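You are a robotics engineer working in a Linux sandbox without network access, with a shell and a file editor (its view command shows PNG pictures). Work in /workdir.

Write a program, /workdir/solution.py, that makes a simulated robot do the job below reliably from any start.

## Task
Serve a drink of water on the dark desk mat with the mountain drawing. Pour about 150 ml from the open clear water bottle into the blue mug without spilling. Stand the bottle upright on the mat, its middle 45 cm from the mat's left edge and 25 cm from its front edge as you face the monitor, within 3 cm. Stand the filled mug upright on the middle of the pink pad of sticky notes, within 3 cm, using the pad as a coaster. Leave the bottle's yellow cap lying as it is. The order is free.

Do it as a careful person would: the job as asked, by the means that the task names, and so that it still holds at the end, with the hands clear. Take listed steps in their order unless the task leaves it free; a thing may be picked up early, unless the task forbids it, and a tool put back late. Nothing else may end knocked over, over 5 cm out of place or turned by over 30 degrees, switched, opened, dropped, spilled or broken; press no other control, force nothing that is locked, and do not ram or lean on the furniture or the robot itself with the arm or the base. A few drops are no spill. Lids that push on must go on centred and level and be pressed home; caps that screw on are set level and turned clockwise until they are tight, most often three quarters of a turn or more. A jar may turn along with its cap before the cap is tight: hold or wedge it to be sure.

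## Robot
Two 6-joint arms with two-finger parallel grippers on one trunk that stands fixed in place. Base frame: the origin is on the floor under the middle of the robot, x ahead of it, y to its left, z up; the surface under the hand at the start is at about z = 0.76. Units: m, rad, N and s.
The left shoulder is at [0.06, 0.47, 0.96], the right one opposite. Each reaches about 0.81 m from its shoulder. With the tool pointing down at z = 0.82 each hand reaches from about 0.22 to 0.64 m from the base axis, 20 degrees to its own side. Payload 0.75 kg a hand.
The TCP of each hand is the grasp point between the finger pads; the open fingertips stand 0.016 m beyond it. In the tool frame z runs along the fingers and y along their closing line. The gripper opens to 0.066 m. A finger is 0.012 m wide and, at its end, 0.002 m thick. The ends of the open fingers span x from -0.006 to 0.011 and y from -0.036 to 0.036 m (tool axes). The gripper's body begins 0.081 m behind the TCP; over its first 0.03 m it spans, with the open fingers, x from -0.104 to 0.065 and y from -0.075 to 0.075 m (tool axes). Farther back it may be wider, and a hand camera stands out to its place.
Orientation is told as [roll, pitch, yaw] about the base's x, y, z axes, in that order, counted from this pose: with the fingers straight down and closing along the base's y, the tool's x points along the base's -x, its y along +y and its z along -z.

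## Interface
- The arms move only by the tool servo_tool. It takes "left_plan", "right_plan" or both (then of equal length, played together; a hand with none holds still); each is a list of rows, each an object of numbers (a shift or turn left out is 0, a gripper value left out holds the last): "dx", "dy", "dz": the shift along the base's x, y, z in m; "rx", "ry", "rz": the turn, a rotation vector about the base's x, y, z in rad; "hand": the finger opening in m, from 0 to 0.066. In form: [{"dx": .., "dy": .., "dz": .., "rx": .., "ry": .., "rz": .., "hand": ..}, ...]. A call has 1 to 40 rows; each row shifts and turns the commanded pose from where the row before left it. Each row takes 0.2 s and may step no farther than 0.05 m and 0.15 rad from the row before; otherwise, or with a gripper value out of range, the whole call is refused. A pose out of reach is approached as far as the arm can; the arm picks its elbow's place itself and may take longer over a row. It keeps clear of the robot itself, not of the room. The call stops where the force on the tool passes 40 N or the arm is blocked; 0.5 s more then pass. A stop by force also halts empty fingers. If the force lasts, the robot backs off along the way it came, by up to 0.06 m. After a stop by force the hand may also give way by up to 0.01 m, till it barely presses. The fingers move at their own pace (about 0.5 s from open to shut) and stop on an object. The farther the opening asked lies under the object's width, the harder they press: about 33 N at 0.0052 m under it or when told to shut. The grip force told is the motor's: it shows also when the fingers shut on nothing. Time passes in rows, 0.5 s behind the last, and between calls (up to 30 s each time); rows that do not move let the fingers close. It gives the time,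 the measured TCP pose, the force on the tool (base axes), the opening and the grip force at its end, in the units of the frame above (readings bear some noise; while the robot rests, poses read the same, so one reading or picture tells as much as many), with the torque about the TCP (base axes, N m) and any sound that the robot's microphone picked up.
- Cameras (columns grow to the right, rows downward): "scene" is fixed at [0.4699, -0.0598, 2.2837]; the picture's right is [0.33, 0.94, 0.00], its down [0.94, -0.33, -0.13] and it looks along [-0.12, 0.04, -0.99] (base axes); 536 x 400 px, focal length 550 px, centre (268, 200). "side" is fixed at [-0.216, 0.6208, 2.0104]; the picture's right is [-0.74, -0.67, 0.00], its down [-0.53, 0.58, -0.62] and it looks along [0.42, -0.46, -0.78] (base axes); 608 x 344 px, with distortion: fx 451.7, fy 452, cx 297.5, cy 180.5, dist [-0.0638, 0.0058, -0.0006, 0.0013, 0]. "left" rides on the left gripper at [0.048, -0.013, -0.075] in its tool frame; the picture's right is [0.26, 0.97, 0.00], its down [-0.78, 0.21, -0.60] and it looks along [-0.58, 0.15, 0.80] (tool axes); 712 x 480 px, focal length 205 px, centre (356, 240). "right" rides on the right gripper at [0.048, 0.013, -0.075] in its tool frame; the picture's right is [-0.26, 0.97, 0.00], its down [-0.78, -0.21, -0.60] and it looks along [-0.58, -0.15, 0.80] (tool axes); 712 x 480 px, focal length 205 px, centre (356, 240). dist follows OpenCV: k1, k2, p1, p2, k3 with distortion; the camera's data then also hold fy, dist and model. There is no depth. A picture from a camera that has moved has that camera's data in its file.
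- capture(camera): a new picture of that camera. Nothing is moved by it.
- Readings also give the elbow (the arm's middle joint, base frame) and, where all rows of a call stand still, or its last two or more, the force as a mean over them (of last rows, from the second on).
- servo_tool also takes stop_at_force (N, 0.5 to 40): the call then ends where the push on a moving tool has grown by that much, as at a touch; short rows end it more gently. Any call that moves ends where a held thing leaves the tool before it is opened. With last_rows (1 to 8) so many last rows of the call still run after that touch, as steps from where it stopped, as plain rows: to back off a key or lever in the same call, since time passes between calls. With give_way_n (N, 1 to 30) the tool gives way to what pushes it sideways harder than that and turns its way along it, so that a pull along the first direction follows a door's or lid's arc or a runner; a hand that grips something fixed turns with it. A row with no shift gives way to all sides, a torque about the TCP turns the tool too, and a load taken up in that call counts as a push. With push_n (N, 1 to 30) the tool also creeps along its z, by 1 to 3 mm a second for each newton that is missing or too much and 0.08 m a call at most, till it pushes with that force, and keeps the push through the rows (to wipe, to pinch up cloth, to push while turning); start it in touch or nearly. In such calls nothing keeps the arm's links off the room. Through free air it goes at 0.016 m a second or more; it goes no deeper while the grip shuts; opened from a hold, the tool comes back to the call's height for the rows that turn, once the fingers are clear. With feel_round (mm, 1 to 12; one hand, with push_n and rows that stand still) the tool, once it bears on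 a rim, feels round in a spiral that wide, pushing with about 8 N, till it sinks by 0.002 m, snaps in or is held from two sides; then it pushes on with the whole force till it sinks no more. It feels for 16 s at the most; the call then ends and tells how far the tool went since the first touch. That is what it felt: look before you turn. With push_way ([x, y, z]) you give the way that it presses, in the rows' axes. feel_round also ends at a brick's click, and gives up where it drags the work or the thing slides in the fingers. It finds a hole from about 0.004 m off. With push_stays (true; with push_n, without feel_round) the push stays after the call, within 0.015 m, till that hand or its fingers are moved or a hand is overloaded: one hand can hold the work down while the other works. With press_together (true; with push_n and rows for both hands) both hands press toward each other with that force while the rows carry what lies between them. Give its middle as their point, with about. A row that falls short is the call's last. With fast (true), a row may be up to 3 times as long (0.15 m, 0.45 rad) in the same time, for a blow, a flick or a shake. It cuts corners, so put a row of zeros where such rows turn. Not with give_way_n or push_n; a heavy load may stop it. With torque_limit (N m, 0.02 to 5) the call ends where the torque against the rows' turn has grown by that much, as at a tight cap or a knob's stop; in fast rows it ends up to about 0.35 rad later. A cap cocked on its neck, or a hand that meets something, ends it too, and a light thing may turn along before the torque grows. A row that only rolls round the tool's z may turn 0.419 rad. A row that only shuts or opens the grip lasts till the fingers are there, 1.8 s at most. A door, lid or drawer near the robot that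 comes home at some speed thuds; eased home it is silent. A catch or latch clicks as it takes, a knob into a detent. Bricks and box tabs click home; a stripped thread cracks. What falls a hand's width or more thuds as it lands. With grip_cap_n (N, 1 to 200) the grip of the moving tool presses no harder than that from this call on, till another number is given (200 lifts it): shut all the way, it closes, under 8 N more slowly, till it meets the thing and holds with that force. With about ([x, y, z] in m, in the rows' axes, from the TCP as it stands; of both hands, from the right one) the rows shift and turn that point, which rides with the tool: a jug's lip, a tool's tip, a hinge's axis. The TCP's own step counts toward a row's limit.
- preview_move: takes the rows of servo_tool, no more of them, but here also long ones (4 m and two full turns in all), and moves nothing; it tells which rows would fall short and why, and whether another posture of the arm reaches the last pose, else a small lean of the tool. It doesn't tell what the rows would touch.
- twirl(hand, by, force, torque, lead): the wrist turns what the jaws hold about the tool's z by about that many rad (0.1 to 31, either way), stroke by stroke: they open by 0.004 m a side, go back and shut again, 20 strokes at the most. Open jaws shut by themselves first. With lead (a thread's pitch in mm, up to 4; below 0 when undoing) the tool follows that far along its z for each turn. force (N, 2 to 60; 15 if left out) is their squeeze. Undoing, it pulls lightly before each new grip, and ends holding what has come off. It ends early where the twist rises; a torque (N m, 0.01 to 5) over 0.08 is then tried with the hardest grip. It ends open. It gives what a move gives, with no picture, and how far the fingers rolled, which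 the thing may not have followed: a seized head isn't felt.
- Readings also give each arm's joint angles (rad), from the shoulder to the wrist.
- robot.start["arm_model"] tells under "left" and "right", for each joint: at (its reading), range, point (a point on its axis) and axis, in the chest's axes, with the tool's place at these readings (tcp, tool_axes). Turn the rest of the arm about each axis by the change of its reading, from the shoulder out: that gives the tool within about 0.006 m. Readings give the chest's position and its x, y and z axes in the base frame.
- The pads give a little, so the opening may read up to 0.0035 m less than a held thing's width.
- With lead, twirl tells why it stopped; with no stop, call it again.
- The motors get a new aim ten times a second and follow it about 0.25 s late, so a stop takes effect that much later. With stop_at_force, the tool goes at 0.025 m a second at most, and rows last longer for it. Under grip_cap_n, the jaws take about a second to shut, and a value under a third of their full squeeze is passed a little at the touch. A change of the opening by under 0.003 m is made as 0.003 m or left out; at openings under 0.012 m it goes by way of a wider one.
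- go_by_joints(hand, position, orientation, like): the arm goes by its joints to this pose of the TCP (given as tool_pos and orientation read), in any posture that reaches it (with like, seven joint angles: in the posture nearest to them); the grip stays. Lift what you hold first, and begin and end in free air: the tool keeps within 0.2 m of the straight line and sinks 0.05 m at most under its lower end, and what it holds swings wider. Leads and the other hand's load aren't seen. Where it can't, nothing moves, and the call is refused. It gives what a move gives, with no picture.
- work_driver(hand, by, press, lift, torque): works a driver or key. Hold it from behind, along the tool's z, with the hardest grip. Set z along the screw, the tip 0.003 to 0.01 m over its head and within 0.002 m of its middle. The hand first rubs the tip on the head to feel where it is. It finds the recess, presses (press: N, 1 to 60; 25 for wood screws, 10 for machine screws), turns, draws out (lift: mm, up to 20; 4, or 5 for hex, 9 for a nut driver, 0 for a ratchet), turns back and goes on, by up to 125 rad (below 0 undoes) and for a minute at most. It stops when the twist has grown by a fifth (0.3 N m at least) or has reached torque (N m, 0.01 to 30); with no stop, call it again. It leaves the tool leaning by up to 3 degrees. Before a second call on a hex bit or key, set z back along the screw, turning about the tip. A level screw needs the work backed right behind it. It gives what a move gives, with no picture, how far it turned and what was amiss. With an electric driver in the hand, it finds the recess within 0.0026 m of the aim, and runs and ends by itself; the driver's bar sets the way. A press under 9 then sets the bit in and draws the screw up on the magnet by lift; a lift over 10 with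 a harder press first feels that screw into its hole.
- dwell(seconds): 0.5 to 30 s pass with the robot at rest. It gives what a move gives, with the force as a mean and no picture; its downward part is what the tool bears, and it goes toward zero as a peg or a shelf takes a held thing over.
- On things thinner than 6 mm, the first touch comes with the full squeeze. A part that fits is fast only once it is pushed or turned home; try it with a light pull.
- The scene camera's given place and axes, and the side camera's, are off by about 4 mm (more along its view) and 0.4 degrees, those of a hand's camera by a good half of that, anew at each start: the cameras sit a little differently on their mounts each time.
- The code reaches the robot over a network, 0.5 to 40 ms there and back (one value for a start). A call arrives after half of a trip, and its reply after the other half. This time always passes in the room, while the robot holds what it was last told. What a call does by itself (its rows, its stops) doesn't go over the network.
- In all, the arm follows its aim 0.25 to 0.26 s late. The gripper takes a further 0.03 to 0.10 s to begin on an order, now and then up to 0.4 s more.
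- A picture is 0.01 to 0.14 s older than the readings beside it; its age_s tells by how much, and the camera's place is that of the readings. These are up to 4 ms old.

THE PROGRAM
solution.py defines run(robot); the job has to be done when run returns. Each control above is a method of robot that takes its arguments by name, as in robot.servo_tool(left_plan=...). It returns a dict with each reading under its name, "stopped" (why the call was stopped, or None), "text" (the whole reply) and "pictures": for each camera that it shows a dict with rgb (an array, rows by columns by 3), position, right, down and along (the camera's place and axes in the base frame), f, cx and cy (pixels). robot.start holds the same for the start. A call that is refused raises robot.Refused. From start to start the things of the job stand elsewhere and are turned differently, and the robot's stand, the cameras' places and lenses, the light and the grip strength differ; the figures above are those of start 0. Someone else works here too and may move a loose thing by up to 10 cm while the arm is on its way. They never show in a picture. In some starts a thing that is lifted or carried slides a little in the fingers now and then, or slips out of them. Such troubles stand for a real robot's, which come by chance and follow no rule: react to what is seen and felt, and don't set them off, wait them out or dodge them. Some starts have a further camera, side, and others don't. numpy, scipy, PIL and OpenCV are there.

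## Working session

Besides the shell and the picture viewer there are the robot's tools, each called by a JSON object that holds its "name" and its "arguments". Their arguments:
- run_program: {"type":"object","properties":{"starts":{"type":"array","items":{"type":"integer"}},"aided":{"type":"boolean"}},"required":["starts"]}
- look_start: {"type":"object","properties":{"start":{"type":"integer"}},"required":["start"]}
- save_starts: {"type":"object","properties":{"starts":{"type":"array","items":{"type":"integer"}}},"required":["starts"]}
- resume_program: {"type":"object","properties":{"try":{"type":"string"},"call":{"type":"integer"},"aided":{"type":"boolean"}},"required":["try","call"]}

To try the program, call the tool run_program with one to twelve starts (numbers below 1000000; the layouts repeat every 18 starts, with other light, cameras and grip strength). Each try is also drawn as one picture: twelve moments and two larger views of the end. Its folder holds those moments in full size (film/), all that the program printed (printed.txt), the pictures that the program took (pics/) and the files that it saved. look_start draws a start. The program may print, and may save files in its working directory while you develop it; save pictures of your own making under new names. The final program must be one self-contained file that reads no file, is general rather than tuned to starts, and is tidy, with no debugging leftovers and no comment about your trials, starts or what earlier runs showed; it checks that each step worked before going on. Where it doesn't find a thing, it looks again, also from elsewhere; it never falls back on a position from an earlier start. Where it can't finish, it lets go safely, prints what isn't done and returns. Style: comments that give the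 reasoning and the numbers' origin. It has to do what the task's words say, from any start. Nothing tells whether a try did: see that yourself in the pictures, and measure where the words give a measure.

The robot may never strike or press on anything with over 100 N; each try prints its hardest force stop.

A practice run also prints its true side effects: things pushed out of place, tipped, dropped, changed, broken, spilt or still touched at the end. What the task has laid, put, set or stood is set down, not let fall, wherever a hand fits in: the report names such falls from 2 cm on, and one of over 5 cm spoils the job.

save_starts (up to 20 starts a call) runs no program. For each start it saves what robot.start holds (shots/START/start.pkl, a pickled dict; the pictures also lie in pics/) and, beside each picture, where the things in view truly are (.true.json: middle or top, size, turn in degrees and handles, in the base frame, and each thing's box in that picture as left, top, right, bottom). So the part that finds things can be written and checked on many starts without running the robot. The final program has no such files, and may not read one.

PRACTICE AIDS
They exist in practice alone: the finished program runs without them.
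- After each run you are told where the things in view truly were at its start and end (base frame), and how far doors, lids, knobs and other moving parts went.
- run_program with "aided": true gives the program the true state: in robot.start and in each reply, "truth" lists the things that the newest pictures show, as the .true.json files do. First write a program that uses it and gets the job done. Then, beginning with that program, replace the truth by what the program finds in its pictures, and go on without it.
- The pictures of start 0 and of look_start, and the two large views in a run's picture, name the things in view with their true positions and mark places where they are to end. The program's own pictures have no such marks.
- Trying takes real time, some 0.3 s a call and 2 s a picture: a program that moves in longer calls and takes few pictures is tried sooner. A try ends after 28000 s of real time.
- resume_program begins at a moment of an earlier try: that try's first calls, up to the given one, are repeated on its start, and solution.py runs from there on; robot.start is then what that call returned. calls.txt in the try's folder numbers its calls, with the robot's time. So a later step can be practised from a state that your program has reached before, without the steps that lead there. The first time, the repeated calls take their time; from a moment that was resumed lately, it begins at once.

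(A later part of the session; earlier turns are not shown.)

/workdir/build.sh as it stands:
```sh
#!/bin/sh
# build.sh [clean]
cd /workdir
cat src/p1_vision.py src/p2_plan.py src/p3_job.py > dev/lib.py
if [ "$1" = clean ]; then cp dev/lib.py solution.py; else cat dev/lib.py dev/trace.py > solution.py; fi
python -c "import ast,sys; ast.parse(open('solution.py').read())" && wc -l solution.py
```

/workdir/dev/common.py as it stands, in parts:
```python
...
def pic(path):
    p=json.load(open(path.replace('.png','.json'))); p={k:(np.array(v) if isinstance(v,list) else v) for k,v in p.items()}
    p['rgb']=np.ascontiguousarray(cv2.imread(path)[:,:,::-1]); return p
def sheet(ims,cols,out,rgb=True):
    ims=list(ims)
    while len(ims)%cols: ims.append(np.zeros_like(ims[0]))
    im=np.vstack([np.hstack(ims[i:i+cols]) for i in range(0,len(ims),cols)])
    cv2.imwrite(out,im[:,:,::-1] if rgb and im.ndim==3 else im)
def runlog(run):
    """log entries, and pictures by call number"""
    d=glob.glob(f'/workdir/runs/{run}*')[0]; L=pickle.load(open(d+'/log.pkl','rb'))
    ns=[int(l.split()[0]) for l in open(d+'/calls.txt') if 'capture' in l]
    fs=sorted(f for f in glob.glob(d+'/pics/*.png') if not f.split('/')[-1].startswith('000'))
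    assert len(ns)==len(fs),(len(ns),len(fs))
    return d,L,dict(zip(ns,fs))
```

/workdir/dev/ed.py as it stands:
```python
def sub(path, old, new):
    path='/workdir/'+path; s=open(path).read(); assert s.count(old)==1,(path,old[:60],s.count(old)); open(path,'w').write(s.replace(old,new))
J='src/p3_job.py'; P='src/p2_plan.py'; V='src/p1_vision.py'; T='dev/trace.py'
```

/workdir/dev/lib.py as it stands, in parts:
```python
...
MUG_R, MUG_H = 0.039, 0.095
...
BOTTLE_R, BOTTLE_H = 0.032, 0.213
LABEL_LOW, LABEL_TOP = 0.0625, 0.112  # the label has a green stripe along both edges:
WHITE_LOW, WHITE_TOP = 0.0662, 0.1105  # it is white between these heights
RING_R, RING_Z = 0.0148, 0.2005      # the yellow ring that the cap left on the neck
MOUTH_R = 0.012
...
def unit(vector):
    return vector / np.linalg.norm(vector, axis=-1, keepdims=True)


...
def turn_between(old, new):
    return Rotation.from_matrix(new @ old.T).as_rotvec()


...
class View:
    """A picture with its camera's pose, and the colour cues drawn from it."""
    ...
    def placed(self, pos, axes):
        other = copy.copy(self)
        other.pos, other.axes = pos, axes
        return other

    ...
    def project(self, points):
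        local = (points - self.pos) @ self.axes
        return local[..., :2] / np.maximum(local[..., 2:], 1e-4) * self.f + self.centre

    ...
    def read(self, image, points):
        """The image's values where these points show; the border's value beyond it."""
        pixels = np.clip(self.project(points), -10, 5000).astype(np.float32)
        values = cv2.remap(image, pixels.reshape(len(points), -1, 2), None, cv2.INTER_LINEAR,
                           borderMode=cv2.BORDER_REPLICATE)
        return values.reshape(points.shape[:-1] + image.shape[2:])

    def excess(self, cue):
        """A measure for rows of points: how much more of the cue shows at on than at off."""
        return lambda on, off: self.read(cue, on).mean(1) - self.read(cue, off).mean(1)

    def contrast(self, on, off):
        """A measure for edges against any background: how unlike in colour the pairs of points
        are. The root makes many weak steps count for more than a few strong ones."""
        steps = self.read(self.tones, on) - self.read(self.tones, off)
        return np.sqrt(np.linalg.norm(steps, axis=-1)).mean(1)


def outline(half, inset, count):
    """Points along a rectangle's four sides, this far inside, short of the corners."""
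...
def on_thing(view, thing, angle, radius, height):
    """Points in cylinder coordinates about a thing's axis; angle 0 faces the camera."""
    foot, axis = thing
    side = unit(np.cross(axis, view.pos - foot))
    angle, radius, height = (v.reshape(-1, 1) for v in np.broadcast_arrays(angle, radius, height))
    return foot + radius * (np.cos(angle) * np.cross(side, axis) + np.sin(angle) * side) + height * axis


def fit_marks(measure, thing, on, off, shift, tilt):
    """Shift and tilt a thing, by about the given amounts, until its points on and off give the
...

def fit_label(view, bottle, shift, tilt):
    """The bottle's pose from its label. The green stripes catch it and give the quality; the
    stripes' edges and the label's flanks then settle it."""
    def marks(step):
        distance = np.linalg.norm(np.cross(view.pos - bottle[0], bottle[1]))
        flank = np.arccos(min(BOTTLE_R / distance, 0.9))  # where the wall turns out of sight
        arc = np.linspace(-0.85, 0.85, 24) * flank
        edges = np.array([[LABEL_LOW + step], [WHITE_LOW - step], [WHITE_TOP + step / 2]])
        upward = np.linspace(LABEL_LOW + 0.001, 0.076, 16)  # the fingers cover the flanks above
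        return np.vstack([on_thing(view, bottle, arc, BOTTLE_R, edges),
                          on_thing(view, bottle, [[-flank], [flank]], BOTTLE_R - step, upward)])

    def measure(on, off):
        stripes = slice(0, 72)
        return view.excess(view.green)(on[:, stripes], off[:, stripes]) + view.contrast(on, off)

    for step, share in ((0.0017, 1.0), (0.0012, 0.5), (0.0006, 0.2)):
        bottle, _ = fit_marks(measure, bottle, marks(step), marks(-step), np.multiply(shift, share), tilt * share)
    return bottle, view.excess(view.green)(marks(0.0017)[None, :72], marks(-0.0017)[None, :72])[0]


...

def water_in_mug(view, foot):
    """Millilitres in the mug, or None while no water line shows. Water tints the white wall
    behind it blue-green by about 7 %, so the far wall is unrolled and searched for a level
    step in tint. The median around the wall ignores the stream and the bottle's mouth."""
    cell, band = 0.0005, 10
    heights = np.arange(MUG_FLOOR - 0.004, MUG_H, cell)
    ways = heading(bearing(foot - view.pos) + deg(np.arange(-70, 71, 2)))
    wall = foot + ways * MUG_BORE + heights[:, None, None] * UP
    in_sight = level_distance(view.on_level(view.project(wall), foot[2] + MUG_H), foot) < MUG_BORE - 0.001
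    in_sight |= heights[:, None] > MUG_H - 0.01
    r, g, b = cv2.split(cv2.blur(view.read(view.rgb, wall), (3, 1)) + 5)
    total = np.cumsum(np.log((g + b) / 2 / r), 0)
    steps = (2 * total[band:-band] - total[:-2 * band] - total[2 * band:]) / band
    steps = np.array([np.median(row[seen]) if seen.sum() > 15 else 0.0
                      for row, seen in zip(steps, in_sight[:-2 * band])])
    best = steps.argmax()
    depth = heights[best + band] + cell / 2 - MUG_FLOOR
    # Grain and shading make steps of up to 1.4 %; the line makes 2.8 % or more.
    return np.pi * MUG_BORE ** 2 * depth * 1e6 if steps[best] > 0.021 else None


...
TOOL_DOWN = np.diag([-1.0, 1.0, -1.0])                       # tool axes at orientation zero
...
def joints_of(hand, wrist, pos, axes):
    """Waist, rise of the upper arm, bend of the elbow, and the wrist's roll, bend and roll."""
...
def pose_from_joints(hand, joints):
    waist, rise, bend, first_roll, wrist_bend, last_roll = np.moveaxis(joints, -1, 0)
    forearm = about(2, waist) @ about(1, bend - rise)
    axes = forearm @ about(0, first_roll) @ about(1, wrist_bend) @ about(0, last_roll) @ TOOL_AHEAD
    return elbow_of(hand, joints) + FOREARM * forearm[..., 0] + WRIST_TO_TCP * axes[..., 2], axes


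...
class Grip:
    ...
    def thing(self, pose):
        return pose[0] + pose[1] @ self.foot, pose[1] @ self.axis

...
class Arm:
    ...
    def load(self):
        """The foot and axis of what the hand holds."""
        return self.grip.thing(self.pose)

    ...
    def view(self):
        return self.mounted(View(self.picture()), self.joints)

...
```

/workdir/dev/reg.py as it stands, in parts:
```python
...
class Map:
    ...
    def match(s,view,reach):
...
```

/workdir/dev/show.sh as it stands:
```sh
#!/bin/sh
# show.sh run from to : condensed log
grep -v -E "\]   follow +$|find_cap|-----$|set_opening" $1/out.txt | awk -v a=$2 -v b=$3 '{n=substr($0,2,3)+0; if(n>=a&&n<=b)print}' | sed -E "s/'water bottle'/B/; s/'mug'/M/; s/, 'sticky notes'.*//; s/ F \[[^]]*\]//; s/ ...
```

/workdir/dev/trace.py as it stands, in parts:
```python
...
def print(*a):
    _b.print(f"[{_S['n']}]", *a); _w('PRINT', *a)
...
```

```bash
cd /workdir; grep -E "move right" runs/007_start4/out.txt | awk '{n=substr($0,2,3)+0; if(n>=28&&n<=76)print}' | sed -E 's/.*\[ *([0-9]+) +[0-9.]+\] +move right.*F (\[[^]]*\]).*/\1 \2/' | tr '\n' ';'; echo; cat > /tmp/a.py <<'E'
import sys; sys.path.insert(0,'/workdir/dev')
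from common import *
from lib import *
np.set_printoptions(precision=2,suppress=True,linewidth=200)
d,L,P=runlog('007_start4')
for e in L:
    if e['kind']=='servo_tool' and e['n'] in (70,72,74,75): r=e['r']; print(e['n'],r['right_tool_pos'],r['right_contact_force'],r['right_ft_torque'],r['right_joint angles'],r['right_elbow'],len(e['kw']['right_plan']), np.array(list(e['kw']['right_plan'][0].values()))*1000)
ims=[pic(P[73])['rgb']]
d,L,P=runlog('007_start16'); ims+=[pic(P[n])['rgb'] for n in (17,27,190)]
sheet(ims,2,'/workdir/v/a.png')
E
python /tmp/a.py; grep -n "serve\|carry_mug" runs/007_start4/out.txt
```

```text
29 [8.5, 2.7, -18.1];31 [-1.7, -2.6, -16.8];34 [-8.4, -10.6, 3.3];36 [-11.2, -16.5, 3.1];38 [-7.8, -18.4, 4.5];40 [-8.6, -19.3, 4.1];42 [-9.8, -20.5, 4.1];44 [-10.3, -19.2, 4.1];46 [-8.8, -18.8, 3.8];48 [-8.5, -18.8, 4.5];50 [3.0, 4.7, 1.2];52 [-6.1, -12.8, 4.7];54 [-9.7, -20.2, 5.6];56 [-1.4, -2.9, 1.5];58 [4.5, 9.9, -3.8];60 [5.4, 8.1, -8.4];62 [-1.2, -6.0, -8.5];64 [-2.4, -5.3, -6.6];66 [9.1, 19.2, -14.4];68 [11.9, 24.6, -19.7];70 [4.9, 7.5, -16.3];72 [8.5, 15.9, -20.1];75 [11.8, 18.8, -15.1];
70 [0.486, 0.0866, 0.8766] [4.9, 7.5, -16.3] [-0.03, 0.44, 0.2] [1.103, 1.047, 0.0, 1.124, 1.047, -0.846, -2.217] [0.1899, -0.212, 1.0591] 1 [ -1.01   4.84  11.37   3.5  -21.86   4.08]
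72 [0.4847, 0.0886, 0.8796] [8.5, 15.9, -20.1] [0.04, 0.42, 0.2] [1.107, 1.045, 0.0, 1.122, 1.031, -0.85, -2.225] [0.1901, -0.211, 1.0589] 1 [ -1.88   0.88   6.14 -13.26 -21.74   9.1 ]
74 [0.4846, 0.088, 0.8796] [-1.1, -4.2, 0.3] [0.03, -0.22, -0.03] [1.107, 1.045, 0.0, 1.122, 1.037, -0.852, -2.234] [0.1901, -0.211, 1.0589] 1 [  3.51  -3.56   5.61  -1.85  -3.26 -12.28]
75 [0.4953, 0.0709, 0.852] [11.8, 18.8, -15.1] [0.18, -0.21, -0.3] [0.986, 0.913, 0.0, 1.304, 0.85, -0.445, -0.726] [0.2111, -0.242, 1.096] 26 [ 0.56  0.62 -3.15 48.11 38.47  2.15]
29:[  6    7.1] serve az 37.4 watch [404.8 219.3 954.9] [-77.6  60.    0. ]
299:[ 89   91.3] serve az 37.4 watch [404.9 219.5 954.9] [-77.6  60.    0. ]
746:[231  191.3] carry_mug left pitch 62.0 side 1.0 az -85.4->-77.0 to [354.3 -83.5 773. ] merit 17.7
851:[263  228.8] PRINT Done: the drink is served.
```

View /workdir/v/a.png

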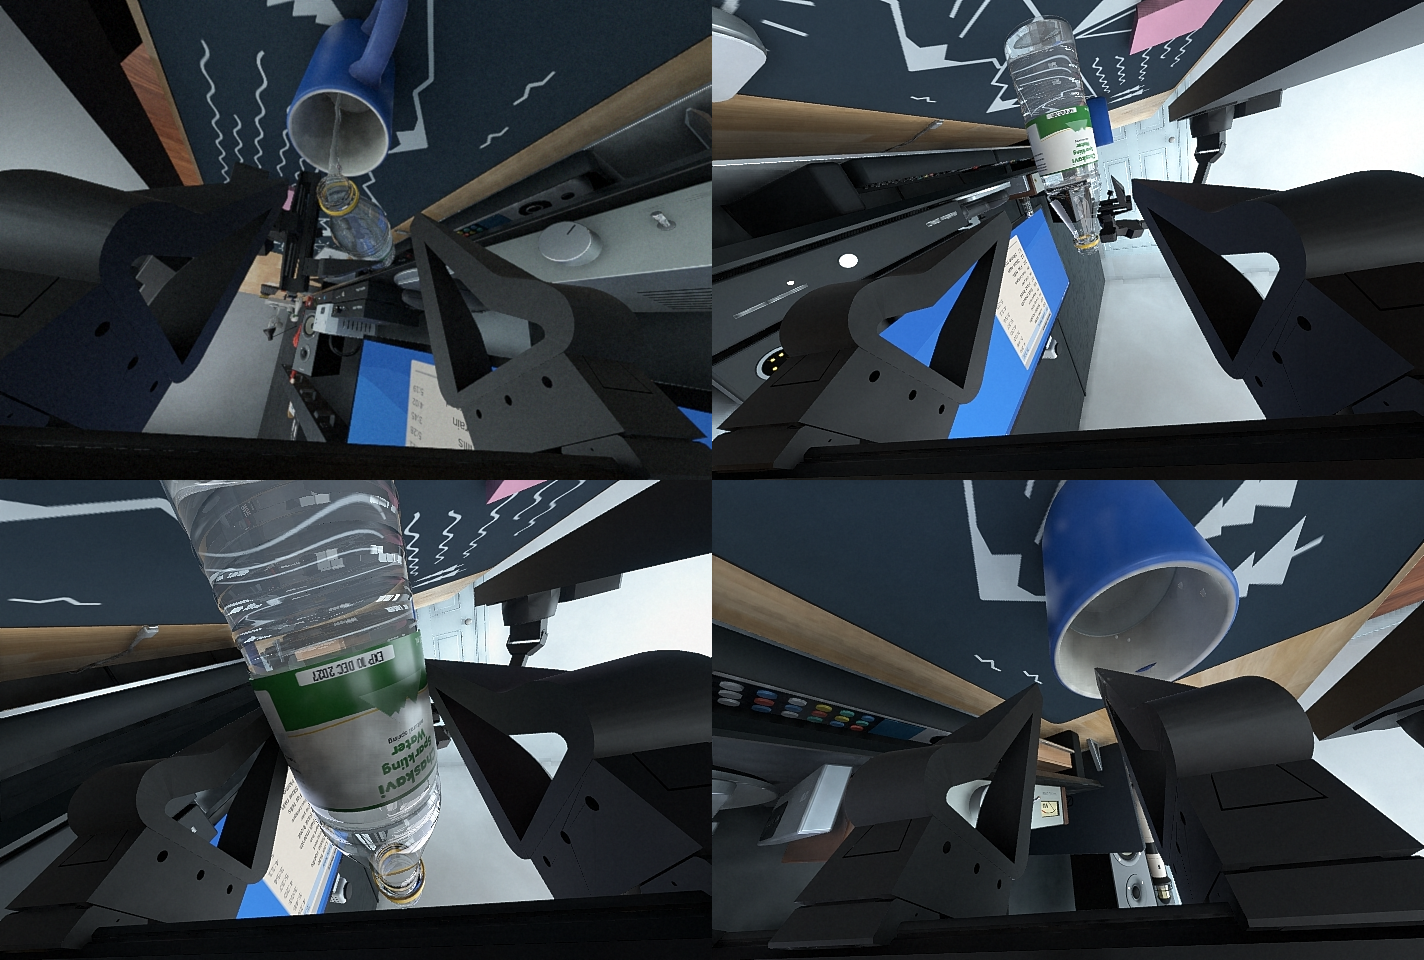

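```bash
cd /workdir/dev; cat > f3.py <<'E'
from common import *
from lib import *
import sys
np.set_printoptions(precision=2,suppress=True,linewidth=200)
def jac(h,q):
    p,R=pose_from_joints(h,q); J=np.zeros((6,6))
    for i in range(6):
        dq=np.zeros(6); dq[i]=1e-5; p2,R2=pose_from_joints(h,q+dq); J[:3,i]=(p2-p)/1e-5; J[3:,i]=turn_between(R,R2)/1e-5
    return J
def q_of(r,h):
    return joints_of(h,1 if r[h+'_joint angles'][5]>0 else -1,np.array(r[h+'_tool_pos']),Rot.from_euler('xyz',r[h+'_orientation']).as_matrix()@TOOL_DOWN)
if __name__=='__main__':
  for d in sorted(glob.glob('/workdir/runs/'+sys.argv[1]+'*')):
    L=pickle.load(open(d+'/log.pkl','rb'))
    for h in ('left','right'):
        T=[];F=[];B=[]
        for e in L:
            if e['kind']=='servo_tool' and h+'_plan' in e['kw']:
                r=e['r']; q=q_of(r,h); T.append(jac(h,q).T@np.r_[r[h+'_contact_force'],r[h+'_ft_torque']]); F.append(np.linalg.norm(r[h+'_contact_force'])); B.append((e['n'],round(float(np.degrees(q[2])))))
        T=np.array(T); print(d[-8:],h[0],'lo',np.percentile(T,3,0),'hi',np.percentile(T,97,0),'Fmax',round(max(F)),B[np.argmax(F)],'minbend',min(b for _,b in B))
E
python f3.py 007
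```

```text
7_start1 l lo [-0.64 -4.71 -5.24 -0.32 -4.48 -0.04] hi [0.81 6.2  5.4  0.17 3.58 0.04] Fmax 27 (19, 54) minbend 48
7_start1 r lo [-1.31 -8.2  -1.99 -0.28 -1.18 -0.07] hi [0.73 3.09 4.46 0.47 3.31 0.12] Fmax 22 (59, 101) minbend 100
_start10 l lo [-0.67 -4.88 -9.64 -0.21 -3.38 -0.04] hi [ 0.63 11.19  6.01  0.4   3.46  0.11] Fmax 26 (29, 62) minbend 56
_start10 r lo [-1.07 -8.84 -2.71 -0.39 -1.48 -0.09] hi [0.99 3.71 5.67 0.51 3.42 0.19] Fmax 31 (173, 51) minbend 40
_start12 l lo [-0.37 -5.22 -7.07 -0.3  -5.05 -0.11] hi [0.76 5.82 7.24 0.53 3.68 0.08] Fmax 31 (146, 50) minbend 45
_start12 r lo [-2.26 -8.44 -0.55 -1.38 -1.91 -0.07] hi [2.23 2.74 3.86 1.05 3.69 0.21] Fmax 30 (90, 53) minbend 52
_start16 l lo [-1.73 -1.27  3.7  -0.24  1.34 -0.05] hi [-0.04 -0.44  5.14  0.76  3.34  0.06] Fmax 19 (10, 65) minbend 65
_start16 r lo [-2.13 -7.67 -3.   -1.36 -2.22 -0.07] hi [2.2  3.77 6.29 1.29 4.29 0.18] Fmax 25 (187, 47) minbend 42
7_start2 l lo [-1.03 -5.4  -7.96 -0.32 -5.29 -0.05] hi [0.76 9.82 5.87 0.37 3.8  0.05] Fmax 31 (19, 52) minbend 43
7_start2 r lo [-1.46 -8.96 -1.21 -0.56 -1.04 -0.09] hi [1.38 3.27 5.19 0.4  3.42 0.15] Fmax 24 (94, 94) minbend 76
7_start4 l lo [-1.02 -4.99 -8.43 -0.4  -3.25 -0.13] hi [ 0.73 10.21  7.7   0.67  4.54  0.09] Fmax 28 (254, 41) minbend 31
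7_start4 r lo [-3.08 -9.72 -0.83 -1.11 -2.26 -0.08] hi [3.36 2.86 5.03 1.36 4.7  0.23] Fmax 34 (68, 54) minbend 53
7_start6 l lo [-0.34 -4.6  -3.   -0.28 -1.54 -0.05] hi [0.74 3.36 6.84 0.35 4.37 0.09] Fmax 23 (33, 52) minbend 41
7_start6 r lo [-0.97 -8.26 -1.4  -0.5  -1.5  -0.05] hi [1.39 4.92 4.66 0.43 3.5  0.12] Fmax 22 (68, 115) minbend 97
7_start9 l lo [-0.44 -6.45 -6.34 -0.38 -2.61 -0.1 ] hi [1.08 7.23 6.94 0.28 3.94 0.05] Fmax 25 (11, 43) minbend 43
7_start9 r lo [-0.93 -8.67 -3.55 -0.9  -1.7  -0.09] hi [1.07 4.06 6.06 0.28 4.23 0.15] Fmax 28 (159, 38) minbend 38
```

```bash
cd /workdir; f() { dev/show.sh runs/007_start$1 $2 $3 | grep -v -E "find_pad|find_mug|find_bottle|plan_route|fit_rim|water_in" | sed -E 's/ w 0.*//; s/, M:.*//' | cut -c1-130; }; f 1 43 64 | grep -v "move\|truth"; f 1 134 151 | grep -v move; echo; dev/show.sh runs/007_start2 14 36 | grep -v -E "find_mug|find_bottle|plan_route|water_in|locate" | sed -E 's/ w 0.*//; s/\{B.*, M:/M/' | cut -c1-130
```

```text
[ 45 55.4] fit_label foot [465.4 -87.5 762.3] d [-3.1 4.1 -0.7] dtilt [-0. 0. 0.] q 0.69 (0.3s)
[ 45 55.4] fit_label foot [465.3 -87.6 762.4] d [-3.2 4. -0.6] dtilt [ 0. -0. 0.] q 0.68 (0.3s)
[ 45 55.4] correct right offs [ 1.7 -0.2 -0.1 -8.1 0.1 -1.5] q [ 39.8 65.5 136. 6.8 -55.4 1.9] 
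[ 47 58] fit_label foot [470.3 -89.6 762.2] d [ 1.8 2. -0.8] dtilt [ 0. 0. -0.] q 0.67 (0.3s)
[ 47 58] fit_label foot [470.4 -89.6 762.2] d [ 1.8 2.1 -0.8] dtilt [ 0. 0. -0.] q 0.67 (0.3s)
[ 47 58] correct right offs [ 1.6 0.2 0.5 -8.2 -0.2 -1.5] q [ 40.9 49. 120.9 7.9 -56.8 1.5] 
[ 50 60.6] fit_label foot [469.3 -92.9 763.8] d [ 0.8 -1.3 0.8] dtilt [ 0. -0. 0.] q 0.64 (0.3s)
[ 50 60.6] fit_label foot [469.3 -92.9 763.8] d [ 0.7 -1.2 0.8] dtilt [ 0. 0. -0.] q 0.63 (0.3s)
[ 50 60.6] correct right offs [ 1.9 0. 0.4 -7.9 -0.3 -1.6] q [ 41.2 46.4 113.8 7.9 -52.3 1.8] 
[ 55 64.9] fit_label foot [475.4 -83.1 765.6] d [6.9 8.5 2.6] dtilt [ 0. -0. 0.] q 0.54 (0.3s)
[ 55 64.9] fit_label foot [475.4 -83.1 765.6] d [6.9 8.5 2.6] dtilt [ 0. -0. 0.] q 0.53 
[ 57 66.4] fit_label foot [478.1 -83.7 765.6] d [ 2.7 -0.6 0.1] dtilt [-0. 0. 0.] q 0.47 (0.3s)
[ 57 66.4] fit_label foot [478. -83.8 765.6] d [ 2.6 -0.7 -0. ] dtilt [ 0. -0. 0.] q 0.48 (0.3s)
[ 58 68.5] take right width 0.0586 foot(tool) [87.2 -1.1 18.2] 
[ 59 69.8] follow load [473.2 -85.1 779.5] tilt 1.5 
[ 60 69.8] fit_label foot [477. -83.3 778.8] d [ 3.8 1.8 -0.7] dtilt [-0.7 -2.8 0.1] q 0.67 (0.3s)
[ 60 69.8] fit_label foot [477. -83.3 778.8] d [ 4. 2. 11.3] dtilt [-0.7 -2.8 0.1] q 0.67 (0.3s)
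[ 61 71.3] follow load [477.7 -84.3 788.9] tilt 0.1 
[ 63 71.3] locate span 3 [ 0.3 -5.9 -1.1] [-0.3 -0.2 -0.3] (0.5s)
[ 63 71.3] correct left offs [-2.3 1.3 0.3 0.9 -1.4 -8.7] q [-67.7 67.5 90.8 15.6 42.1 -22.2] 
[ 64 74.2] follow load [401.4 -63.6 804. ] tilt 1.0 
[134 106.2] follow load [474.7 -98.9 894. ] tilt 87.6 
[135 106.2] truth {B: ([376, -51, 904], 90)
[135 106.2] fit_ring foot [474.4 -98.7 894. ] d [-0.3 0.1 -0. ] dtilt [0. 0. 0.] q 0.64 
[136 107.4] follow load [470.5 -95.6 853.3] tilt 73.8 
[137 112.7] follow load [401.3 -66.3 799.3] tilt 1.0 
[138 112.7] truth {B: ([407, -63, 909], 3)
[138 112.7] PRINT The mug holds 149 ml.
[139 112.7] truth {B: ([407, -63, 909], 3)
[140 114.6] follow load [456.6 -60.7 785.6] tilt 0.6 
[141 114.6] truth {B: ([460, -59, 894], 3)
[141 114.6] fit_label foot [462.8 -65.6 788.6] d [ 6.2 -4.9 3.1] dtilt [ 0.1 -2.3 0. ] q 0.66 
[141 114.6] fit_label foot [449.5 -75.6 785.2] d [ -7. -14.9 11.6] dtilt [-6.1 1. -0. ] q 0.49 
[142 116.2] follow load [455.8 -58.2 771.6] tilt 0.2 
[143 117] follow load [457.1 -57.9 768.3] tilt 0.2 
[144 117.7] follow load [457.2 -57.6 765.2] tilt 0.4 
[145 118.4] follow load [458.7 -56.5 765.2] tilt 0.8 
[146 119.1] follow load [460. -55.4 765.2] tilt 1.3 
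[151 131.7] truth {B: ([452, -70, 870], 0)
[151 131.7] find_handle 75.0 
[151 131.7] PRINT Done: the drink is served.
[151 131.7] wall 454.2570765018463 cpu 17.858361293 {'wall_servo_tool': 340, 'wall_capture': 86, 'wall_go_by_joints': 3}

[ 14 17.7] truth M ([469, 87, 811], 0)
[ 14 17.7] correct left offs [-1.2 2.1 3.6 -1.8 -2.9 -2.4] q [-45.6 35.4 47.4 1.5 78.8 76.3] 
[ 14 17.7] fit_rim [456.7 61.3 763. ] q 0.78 
[ 15 19.4] move left to [425.1 80. 841. ] err(tool) [-0.3 -0.5 -0. ] rot [-0.1 0.1 -0.2]
[ 16 20.4] take left width 0.0048 foot(tool) [ 0.4 37.8 76.1] 
[ 17 21.7] follow load [452.8 65.3 774.2] tilt 1.8 
[ 17 21.7] move left to [424. 80.1 864.1] err(tool) [ 0.5 -3.1 12.7] rot [ 1.7 0.5 -0.3]
[ 18 21.7] truth M ([465, 91, 822], 3)
[ 18 21.7] correct left offs [-1.1 2.1 3.7 -1.9 -3. -2.3] q [-45.9 33.3 48.4 2. 78.1 76. ] 
[ 18 21.7] fit_held_mug foot [439.8 66.8 781.4] d [-13.1 1.4 7.2] dtilt [-1.1 7. 0.2] q 0.41 
[ 19 23.9] follow load [458.4 60. 789.4] tilt 0.4 
[ 19 23.9] move left to [428.8 77.2 854.7] err(tool) [ 0.7 2.2 -1.2] rot [-0. -0.5 0.5]
[ 20 23.9] truth M ([479, 84, 832], 6)
[ 20 23.9] find_pad [341.3 34.3 763. ] q 0.59 
[ 21 26.5] follow load [348. 27.3 801.9] tilt 1.1 
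[ 21 26.5] move left to [316.3 41.2 864.7] err(tool) [ 0.6 1.8 -3.2] rot [-0.8 0.7 0. ]
[ 22 26.5] truth M ([367, 46, 845], 7)
[ 22 26.5] find_pad [325.1 67.6 763. ] q 0.07 
[ 23 26.5] truth M ([367, 46, 845], 7)
[ 23 26.5] correct left offs [-1.6 0.8 1.3 -1.5 -1.5 -2.9] q [-61.1 43.3 63.6 10.7 69.3 53.4] 
[ 23 26.5] fit_held_mug foot [350. 22.9 802.8] d [ 1. 1.6 -0.1] dtilt [ 0.9 -0.9 0. ] q 0.40 
[ 24 28.5] follow load [342.1 28.4 781.5] tilt 0.2 
[ 24 28.5] move left to [316.4 40.8 849.1] err(tool) [-0.5 -3.1 0. ] rot [ 0.2 0. -0. ]
[ 25 29.2] follow load [345.6 26.6 784.2] tilt 0.2 
[ 25 29.2] move left to [316.4 40.8 849.1] err(tool) [-0.3 0.5 -2. ] rot [-0.2 -0.1 -0.1]
[ 26 30.1] follow load [348.5 25.6 783.9] tilt 0.7 
[ 27 30.8] follow load [348.7 25.9 781.9] tilt 0.8 
[ 28 31.6] follow load [349.2 25.6 781.5] tilt 1.0 
[ 29 32.3] follow load [350.3 24.5 781.5] tilt 1.4 
[ 30 33.1] follow load [351.4 23.4 781.7] tilt 2.0 
[ 31 33.8] follow load [352.4 22.5 781.6] tilt 2.4 
[ 33 36.7] move left to [321.1 39.6 933. ] err(tool) [-2. -2.1 6.6] rot [1.3 0.3 0.4]
[ 34 40.9] move left to [ 240. 550. 1060.] err(tool) [ -3.3 -4.6 -12.5] rot [-1. -0.6 0.4]
[ 35 40.9] truth M ([373, 44, 821], 0)
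[ 35 40.9] find_pad [342.3 33. 763. ] q 0.23 
[ 35 40.9] fit_rim [359.4 19.7 763. ] q 0.46 
[ 35 40.9] fit_rim [360. 19.4 773. ] q 0.47 
[ 35 40.9] find_handle 87.0 
[ 35 40.9] serve az 58.5 watch [350.6 57.1 964.9] [-56.5 60. 0. ]
```

```bash
cd /workdir/dev; cat > h1.py <<'E'
from common import *
from lib import *
import sys,re,ast
np.set_printoptions(precision=1,suppress=True,linewidth=200)
def truths(d):
    T={}
    for l in open(d+'/out.txt'):
        m=re.match(r'\[ *(\d+) +[\d.]+\] +truth (.*)',l)
        if m: T[int(m[1])]=ast.literal_eval(m[2])
    return T
def draw(v,pts_list,box=None,k=1,gamma=.7):
    im=(255*(v.rgb/255.)**gamma).astype(np.uint8); box=box or (0,0,im.shape[1],im.shape[0]); im=cv2.resize(im[box[1]:box[3],box[0]:box[2]],None,fx=k,fy=k,interpolation=cv2.INTER_CUBIC)
    for pts,c in pts_list:
        for u in v.project(pts).reshape(-1,2): cv2.circle(im,tuple(np.round((u+0.5-box[:2])*k-0.5).astype(int)),1,c,-1)
    return im
def mugpts(v,m):
    a=np.linspace(0,2*np.pi,70); dist=np.linalg.norm(np.cross(v.pos-m[0],m[1])); fl=np.arccos(min(MUG_R/dist,.99))
    return np.vstack([on_thing(v,m,a,MUG_R,MUG_H),on_thing(v,m,np.linspace(-fl,fl,20),MUG_R,0.0),on_thing(v,m,[[-fl],[fl]],MUG_R,np.linspace(0,MUG_H,20))])
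def runs(pat): return [d.split('/')[-1] for d in sorted(glob.glob('/workdir/runs/'+pat+'*'))]
if __name__=='__main__':
    ims=[]
    for run in runs('00[67]'):
        d,L,P=runlog(run+'/'); T=truths(d)
        es=[e for e in L if e['kind']=='fit_held_mug']
        for i,e in enumerate(es):
            v=View(pic(P[e['n']])).placed(e['pos'],e['axes']); (f,u),q=e['fit']
            print(run,e['n'],e['cam'],'prior tilt %.1f fit tilt %.1f true'%(np.degrees(np.arccos(e['start'][1][2])),np.degrees(np.arccos(u[2]))),T[e['n']]['mug'][1],'dz %.1f'%((f+u*.0475)[2]*1000-T[e['n']]['mug'][0][2]),'q %.2f'%q)
            if i==0:
                im=draw(v,[(mugpts(v,e['start']),(0,255,0)),(mugpts(v,(f,u)),(255,0,0))],(100,0,612,400)); cv2.putText(im,run,(5,390),0,.6,(255,255,0),1); ims.append(im)
    sheet(ims,3,'/workdir/v/a.png')
E
sed -i "s|glob.glob(f'/workdir/runs/{run}\*')\[0\]|sorted(glob.glob(f'/workdir/runs/{run}*' if not run.endswith('/') else f'/workdir/runs/{run[:-1]}'))[0]|" common.py; python h1.py
```

```text
006_start3 21 left prior tilt 1.3 fit tilt 5.1 true 6 dz 1.7 q 0.45
006_start3 28 left prior tilt 0.6 fit tilt 0.2 true 1 dz 1.6 q 0.44
006_start8 25 left prior tilt 1.5 fit tilt 2.3 true 2 dz -1.1 q 0.29
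006_start8 30 left prior tilt 1.0 fit tilt 0.7 true 1 dz -0.2 q 0.24
006_start8 205 right prior tilt 1.1 fit tilt 3.0 true 2 dz -0.5 q 0.35
006_start8 212 right prior tilt 1.5 fit tilt 1.6 true 2 dz 0.3 q 0.35
007_start1 18 left prior tilt 1.6 fit tilt 2.7 true 2 dz 0.4 q 0.46
007_start1 23 left prior tilt 0.6 fit tilt 1.2 true 2 dz 1.8 q 0.52
007_start10 18 left prior tilt 1.0 fit tilt 0.7 true 1 dz -0.2 q 0.38
007_start10 23 left prior tilt 0.5 fit tilt 6.4 true 1 dz 9.3 q 0.38
007_start10 172 right prior tilt 1.4 fit tilt 2.7 true 3 dz 1.0 q 0.34
007_start10 177 right prior tilt 1.0 fit tilt 1.6 true 1 dz -0.2 q 0.27
007_start12 138 left prior tilt 1.3 fit tilt 3.1 true 3 dz 0.6 q 0.50
007_start12 145 left prior tilt 0.7 fit tilt 1.0 true 0 dz 0.7 q 0.54
007_start2 18 left prior tilt 1.8 fit tilt 8.3 true 3 dz 6.4 q 0.41
007_start2 23 left prior tilt 1.5 fit tilt 2.7 true 7 dz 5.3 q 0.40
007_start4 246 left prior tilt 1.2 fit tilt 3.1 true 3 dz 3.0 q 0.35
007_start4 253 left prior tilt 0.6 fit tilt 9.3 true 1 dz 9.4 q 0.26
007_start6 28 left prior tilt 1.1 fit tilt 1.7 true 3 dz 0.5 q 0.64
007_start6 35 left prior tilt 1.4 fit tilt 1.6 true 3 dz -0.9 q 0.57
007_start9 18 left prior tilt 1.8 fit tilt 1.4 true 1 dz 0.6 q 0.42
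007_start9 23 left prior tilt 0.8 fit tilt 0.6 true 1 dz 0.8 q 0.32
007_start9 167 right prior tilt 1.2 fit tilt 5.8 true 2 dz 4.0 q 0.40
007_start9 174 right prior tilt 1.0 fit tilt 8.5 true 8 dz 1.9 q 0.56
```

View /workdir/v/a.png

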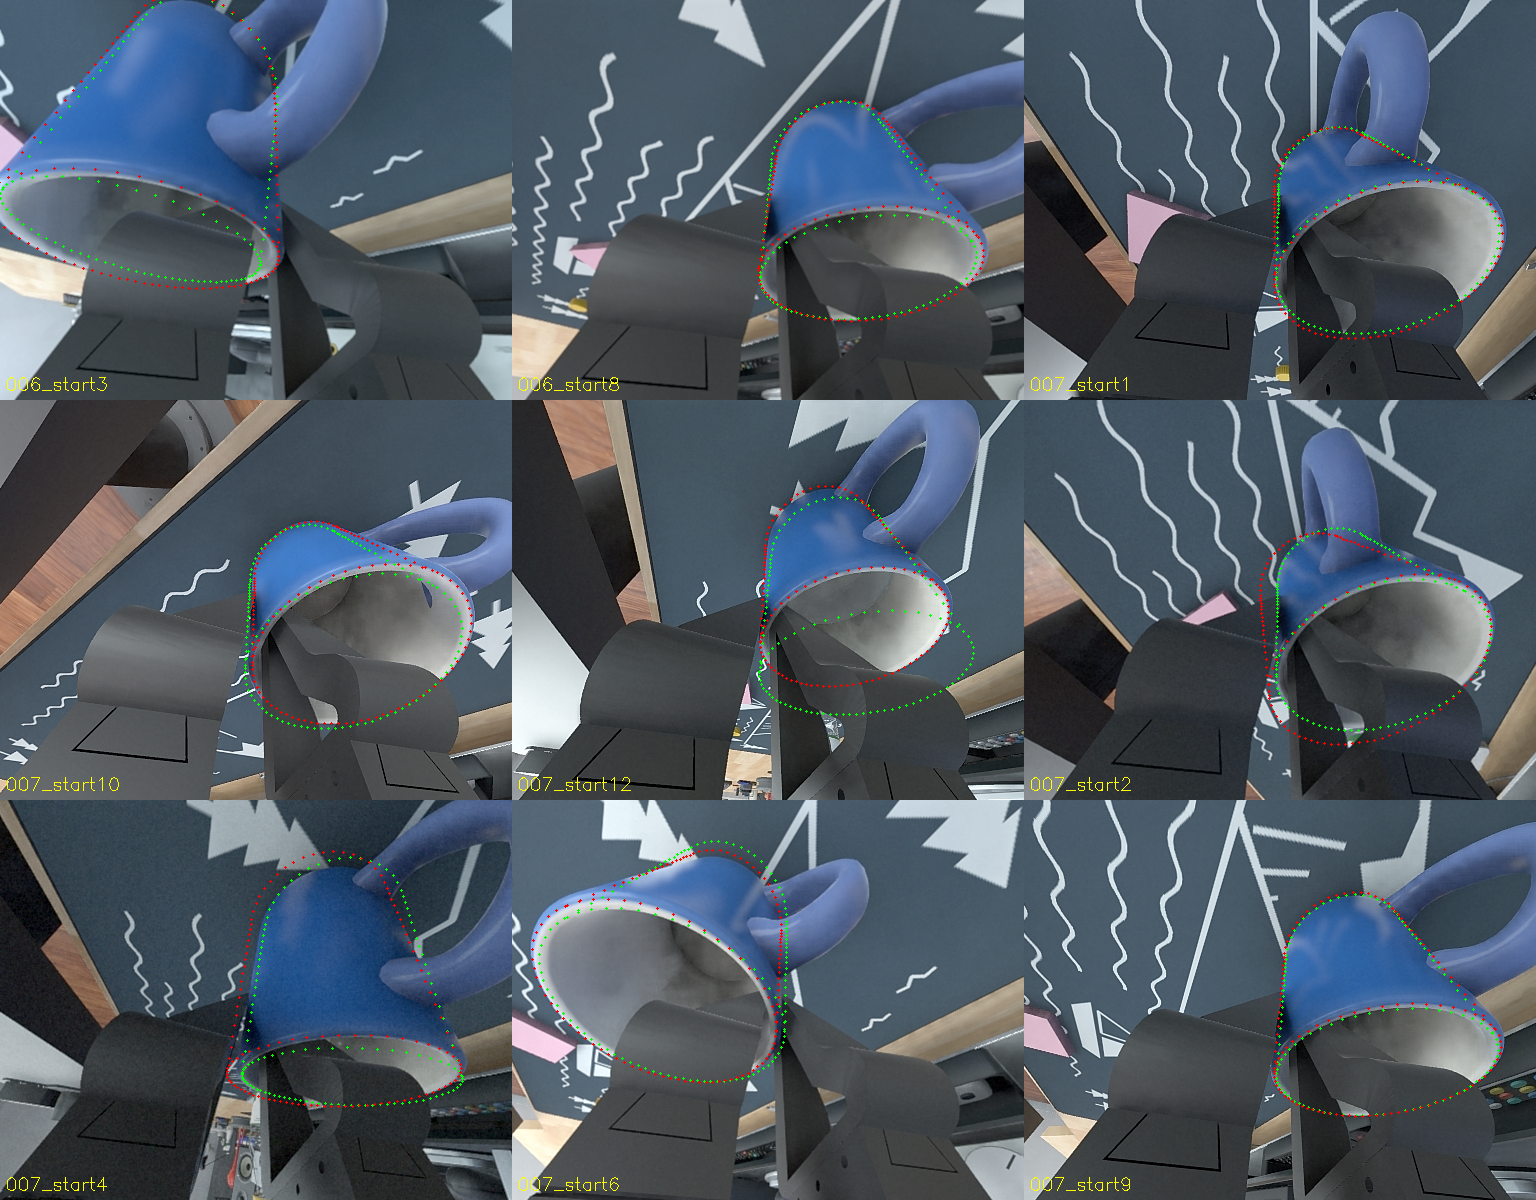

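```bash
cd /workdir/dev; python - <<'E'
from ed import *
s=open('/workdir/'+V).read()
a=s.index('def fit_label('); b=s.index('def water_in_mug(')
new='''def flank_angle(view, thing, radius):
    """How far round from the camera a thing's wall turns out of sight."""
    distance = np.linalg.norm(np.cross(view.pos - thing[0], thing[1]))
    return np.arccos(min(radius / distance, 0.9))


def fit_label(view, bottle, shift, tilt):
    """The bottle's pose from its label. The green stripes catch it and give the quality; the
    stripes' edges and the label's flanks then settle it."""
    def marks(step):
        flank = flank_angle(view, bottle, BOTTLE_R)
        edges = [[LABEL_LOW + step], [WHITE_LOW - step], [WHITE_TOP + step / 2]]
        upward = np.linspace(LABEL_LOW + 0.001, 0.076, 16)  # the fingers cover the flanks above
        return np.vstack([
            on_thing(view, bottle, np.linspace(-0.85, 0.85, 24) * flank, BOTTLE_R, edges),
            on_thing(view, bottle, [[-flank], [flank]], BOTTLE_R - step, upward)])

    def stripes(on, off):
        return view.excess(view.green)(on[:, :72], off[:, :72])

    for step, share in ((0.0017, 1.0), (0.0012, 0.5), (0.0006, 0.2)):
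        bottle, _ = fit_marks(lambda on, off: stripes(on, off) + view.contrast(on, off),
                              bottle, marks(step), marks(-step), shift * share, tilt * share)
    return bottle, float(stripes(marks(0.0017)[None], marks(-0.0017)[None])[0])


def fit_ring(view, bottle, shift=0.006):
    """Shift the bottle to where its yellow ring shows."""
    around = np.linspace(0, 2 * np.pi, 40, endpoint=False)
    on = on_thing(view, bottle, around, RING_R, RING_Z)
    off = on_thing(view, bottle, around, RING_R + np.array([[-0.005], [0.004]]), RING_Z)
    return fit_marks(view.excess(view.yellow), bottle, on, off, shift, 0.0)


def fit_bottle(view, bottle, shift):
    """The bottle's pose from the right hand. The label is too short to tell the tilt well, so
    the bottle is swung about it until the ring, 11 cm higher, lies on its line of sight."""
    bottle, quality = max((fit_label(view, bottle, share * shift, 0.03) for share in (0.5, 1)),
                          key=lambda fit: fit[1])
    for _ in range(2):
        (foot, axis), ring_quality = fit_ring(view, bottle, 0.008)
        if ring_quality < 0.08:
            break
        label, sight = bottle[0] + LABEL_Z * bottle[1], unit(foot + RING_Z * axis - view.pos)
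        nearest = view.pos + sight * ((label - view.pos) @ sight)
        beyond = np.sqrt(max((RING_Z - LABEL_Z) ** 2 - np.sum((label - nearest) ** 2), 0))
        axis = unit(nearest + beyond * sight - label)
        bottle, quality = fit_label(view, (label - LABEL_Z * axis, axis), 0.003, 0.0)
    return bottle, quality


def fit_held_mug(view, mug):
    """The pose of the mug in the fingers, from its white rim and its blue body's outline."""
    def marks(step):
        flank, radius = flank_angle(view, mug, MUG_R), MUG_R - step
        return np.vstack([
            on_thing(view, mug, np.linspace(0, 2 * np.pi, 80, endpoint=False), radius, MUG_H),
            on_thing(view, mug, [[-flank], [flank]], radius, np.linspace(0.005, 0.085, 20)),
            on_thing(view, mug, np.linspace(-flank, flank, 20), radius, step + 0.001)])

    def measure(on, off):
        return (view.excess(view.red)(on[:, :80], off[:, :80])
                + view.excess(view.blue)(on[:, 80:], off[:, 80:]))

    for step, shift, tilt in ((0.003, 0.004, 0.08), (0.0016, 0.002, 0.04), (0.0008, 0.001, 0.02)):
        mug, quality = fit_marks(measure, mug, marks(step), marks(-step), shift, tilt)
    return mug, quality


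'''
open('/workdir/'+V,'w').write(s[:a]+new+s[b:])
sub(V,'RING_R, RING_Z =','LABEL_Z = (LABEL_LOW + LABEL_TOP) / 2\nRING_R, RING_Z =')
E
cd ..; ./build.sh; cd dev; cat > h2.py <<'E'
from h1 import *
ims=[]
for run in runs(sys.argv[1]):
    d,L,P=runlog(run+'/'); T=truths(d)
    for i,e in enumerate([e for e in L if e['kind']=='fit_held_mug']):
        v=View(pic(P[e['n']])).placed(e['pos'],e['axes']); (f,u),q=fit_held_mug(v,e['start'])
        tr=T.get(e['n'],{}).get('mug',([0,0,0],-1))
        print(run,e['n'],e['cam'],'fit tilt %.1f true'%(np.degrees(np.arccos(u[2]))),tr[1],'dz %.1f'%((f+u*.0475)[2]*1000-tr[0][2]),'q %.2f'%q,'rim moved',(f+u*MUG_H-e['start'][0]-e['start'][1]*MUG_H)*1000)
        im=draw(v,[(mugpts(v,(f,u)),(255,0,0))],(100,0,612,400)); cv2.putText(im,run+f" {e['n']}",(5,390),0,.8,(255,255,0),2); ims.append(cv2.resize(im,None,fx=.6,fy=.6,interpolation=cv2.INTER_AREA))
sheet(ims,6,'/workdir/v/a.png')
E
python h2.py '00[67]'
```

```text
1632 solution.py
006_start3 21 left fit tilt 5.1 true 6 dz 1.9 q 0.95 rim moved [1.1 7.6 3.4]
006_start3 28 left fit tilt 0.6 true 1 dz 1.9 q 0.80 rim moved [ 0.1 -0.   0.1]
006_start8 25 left fit tilt 2.2 true 2 dz -0.9 q 0.78 rim moved [-2.7  2.1  0.9]
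006_start8 30 left fit tilt 0.6 true 1 dz -0.2 q 0.84 rim moved [-0.3  0.4  0.2]
006_start8 205 right fit tilt 2.1 true 2 dz -1.2 q 0.98 rim moved [ 1.3 -2.6 -1.4]
006_start8 212 right fit tilt 1.4 true 2 dz -0.3 q 0.84 rim moved [ 0.2 -0.3 -1. ]
007_start1 18 left fit tilt 1.9 true 2 dz -1.0 q 0.76 rim moved [-0.2  0.4  1.2]
007_start1 23 left fit tilt 3.1 true 2 dz 1.7 q 0.65 rim moved [ 0.3 -0.8 -1. ]
007_start10 18 left fit tilt 1.3 true 1 dz 0.5 q 1.02 rim moved [-1.1  4.1 -0.6]
007_start10 23 left fit tilt 0.8 true 1 dz -0.2 q 0.89 rim moved [-0.3  0.7  0.3]
007_start10 172 right fit tilt 2.5 true 3 dz -0.9 q 0.87 rim moved [ 1.  -0.3 -1.9]
007_start10 177 right fit tilt 2.6 true 1 dz -1.5 q 0.83 rim moved [ 1.3  0.7 -2.4]
007_start12 138 left fit tilt 3.0 true 3 dz 0.3 q 0.96 rim moved [ -1.4   2.7 -16.7]
007_start12 145 left fit tilt 0.6 true 0 dz -0.1 q 0.85 rim moved [ 0.6 -0.4 -0.9]
007_start2 18 left fit tilt 3.1 true 3 dz -0.8 q 0.75 rim moved [ 0.8  0.9 -0.6]
007_start2 23 left fit tilt 10.5 true 7 dz 5.9 q 0.56 rim moved [ 2.9 -0.8 -0.3]
007_start4 246 left fit tilt 3.5 true 3 dz 1.4 q 0.91 rim moved [-2.   1.6 -0.1]
007_start4 253 left fit tilt 1.4 true 1 dz 0.1 q 0.71 rim moved [ 6.4 -2.4 -2.5]
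007_start6 28 left fit tilt 3.7 true 3 dz 0.9 q 0.88 rim moved [-3.5 -0.9 -0.5]
007_start6 35 left fit tilt 2.1 true 3 dz -0.4 q 0.72 rim moved [-0.3  0.3  0. ]
007_start9 18 left fit tilt 1.3 true 1 dz 0.6 q 0.94 rim moved [-1.9  1.1  0.8]
007_start9 23 left fit tilt 0.8 true 1 dz 0.8 q 0.86 rim moved [ 0.3 -0.4 -0.6]
007_start9 167 right fit tilt 1.0 true 2 dz 7.1 q 1.02 rim moved [-1.8 -0.8  6.4]
007_start9 174 right fit tilt 7.8 true 8 dz 2.0 q 1.28 rim moved [ 0.  -1.  -8.9]
```

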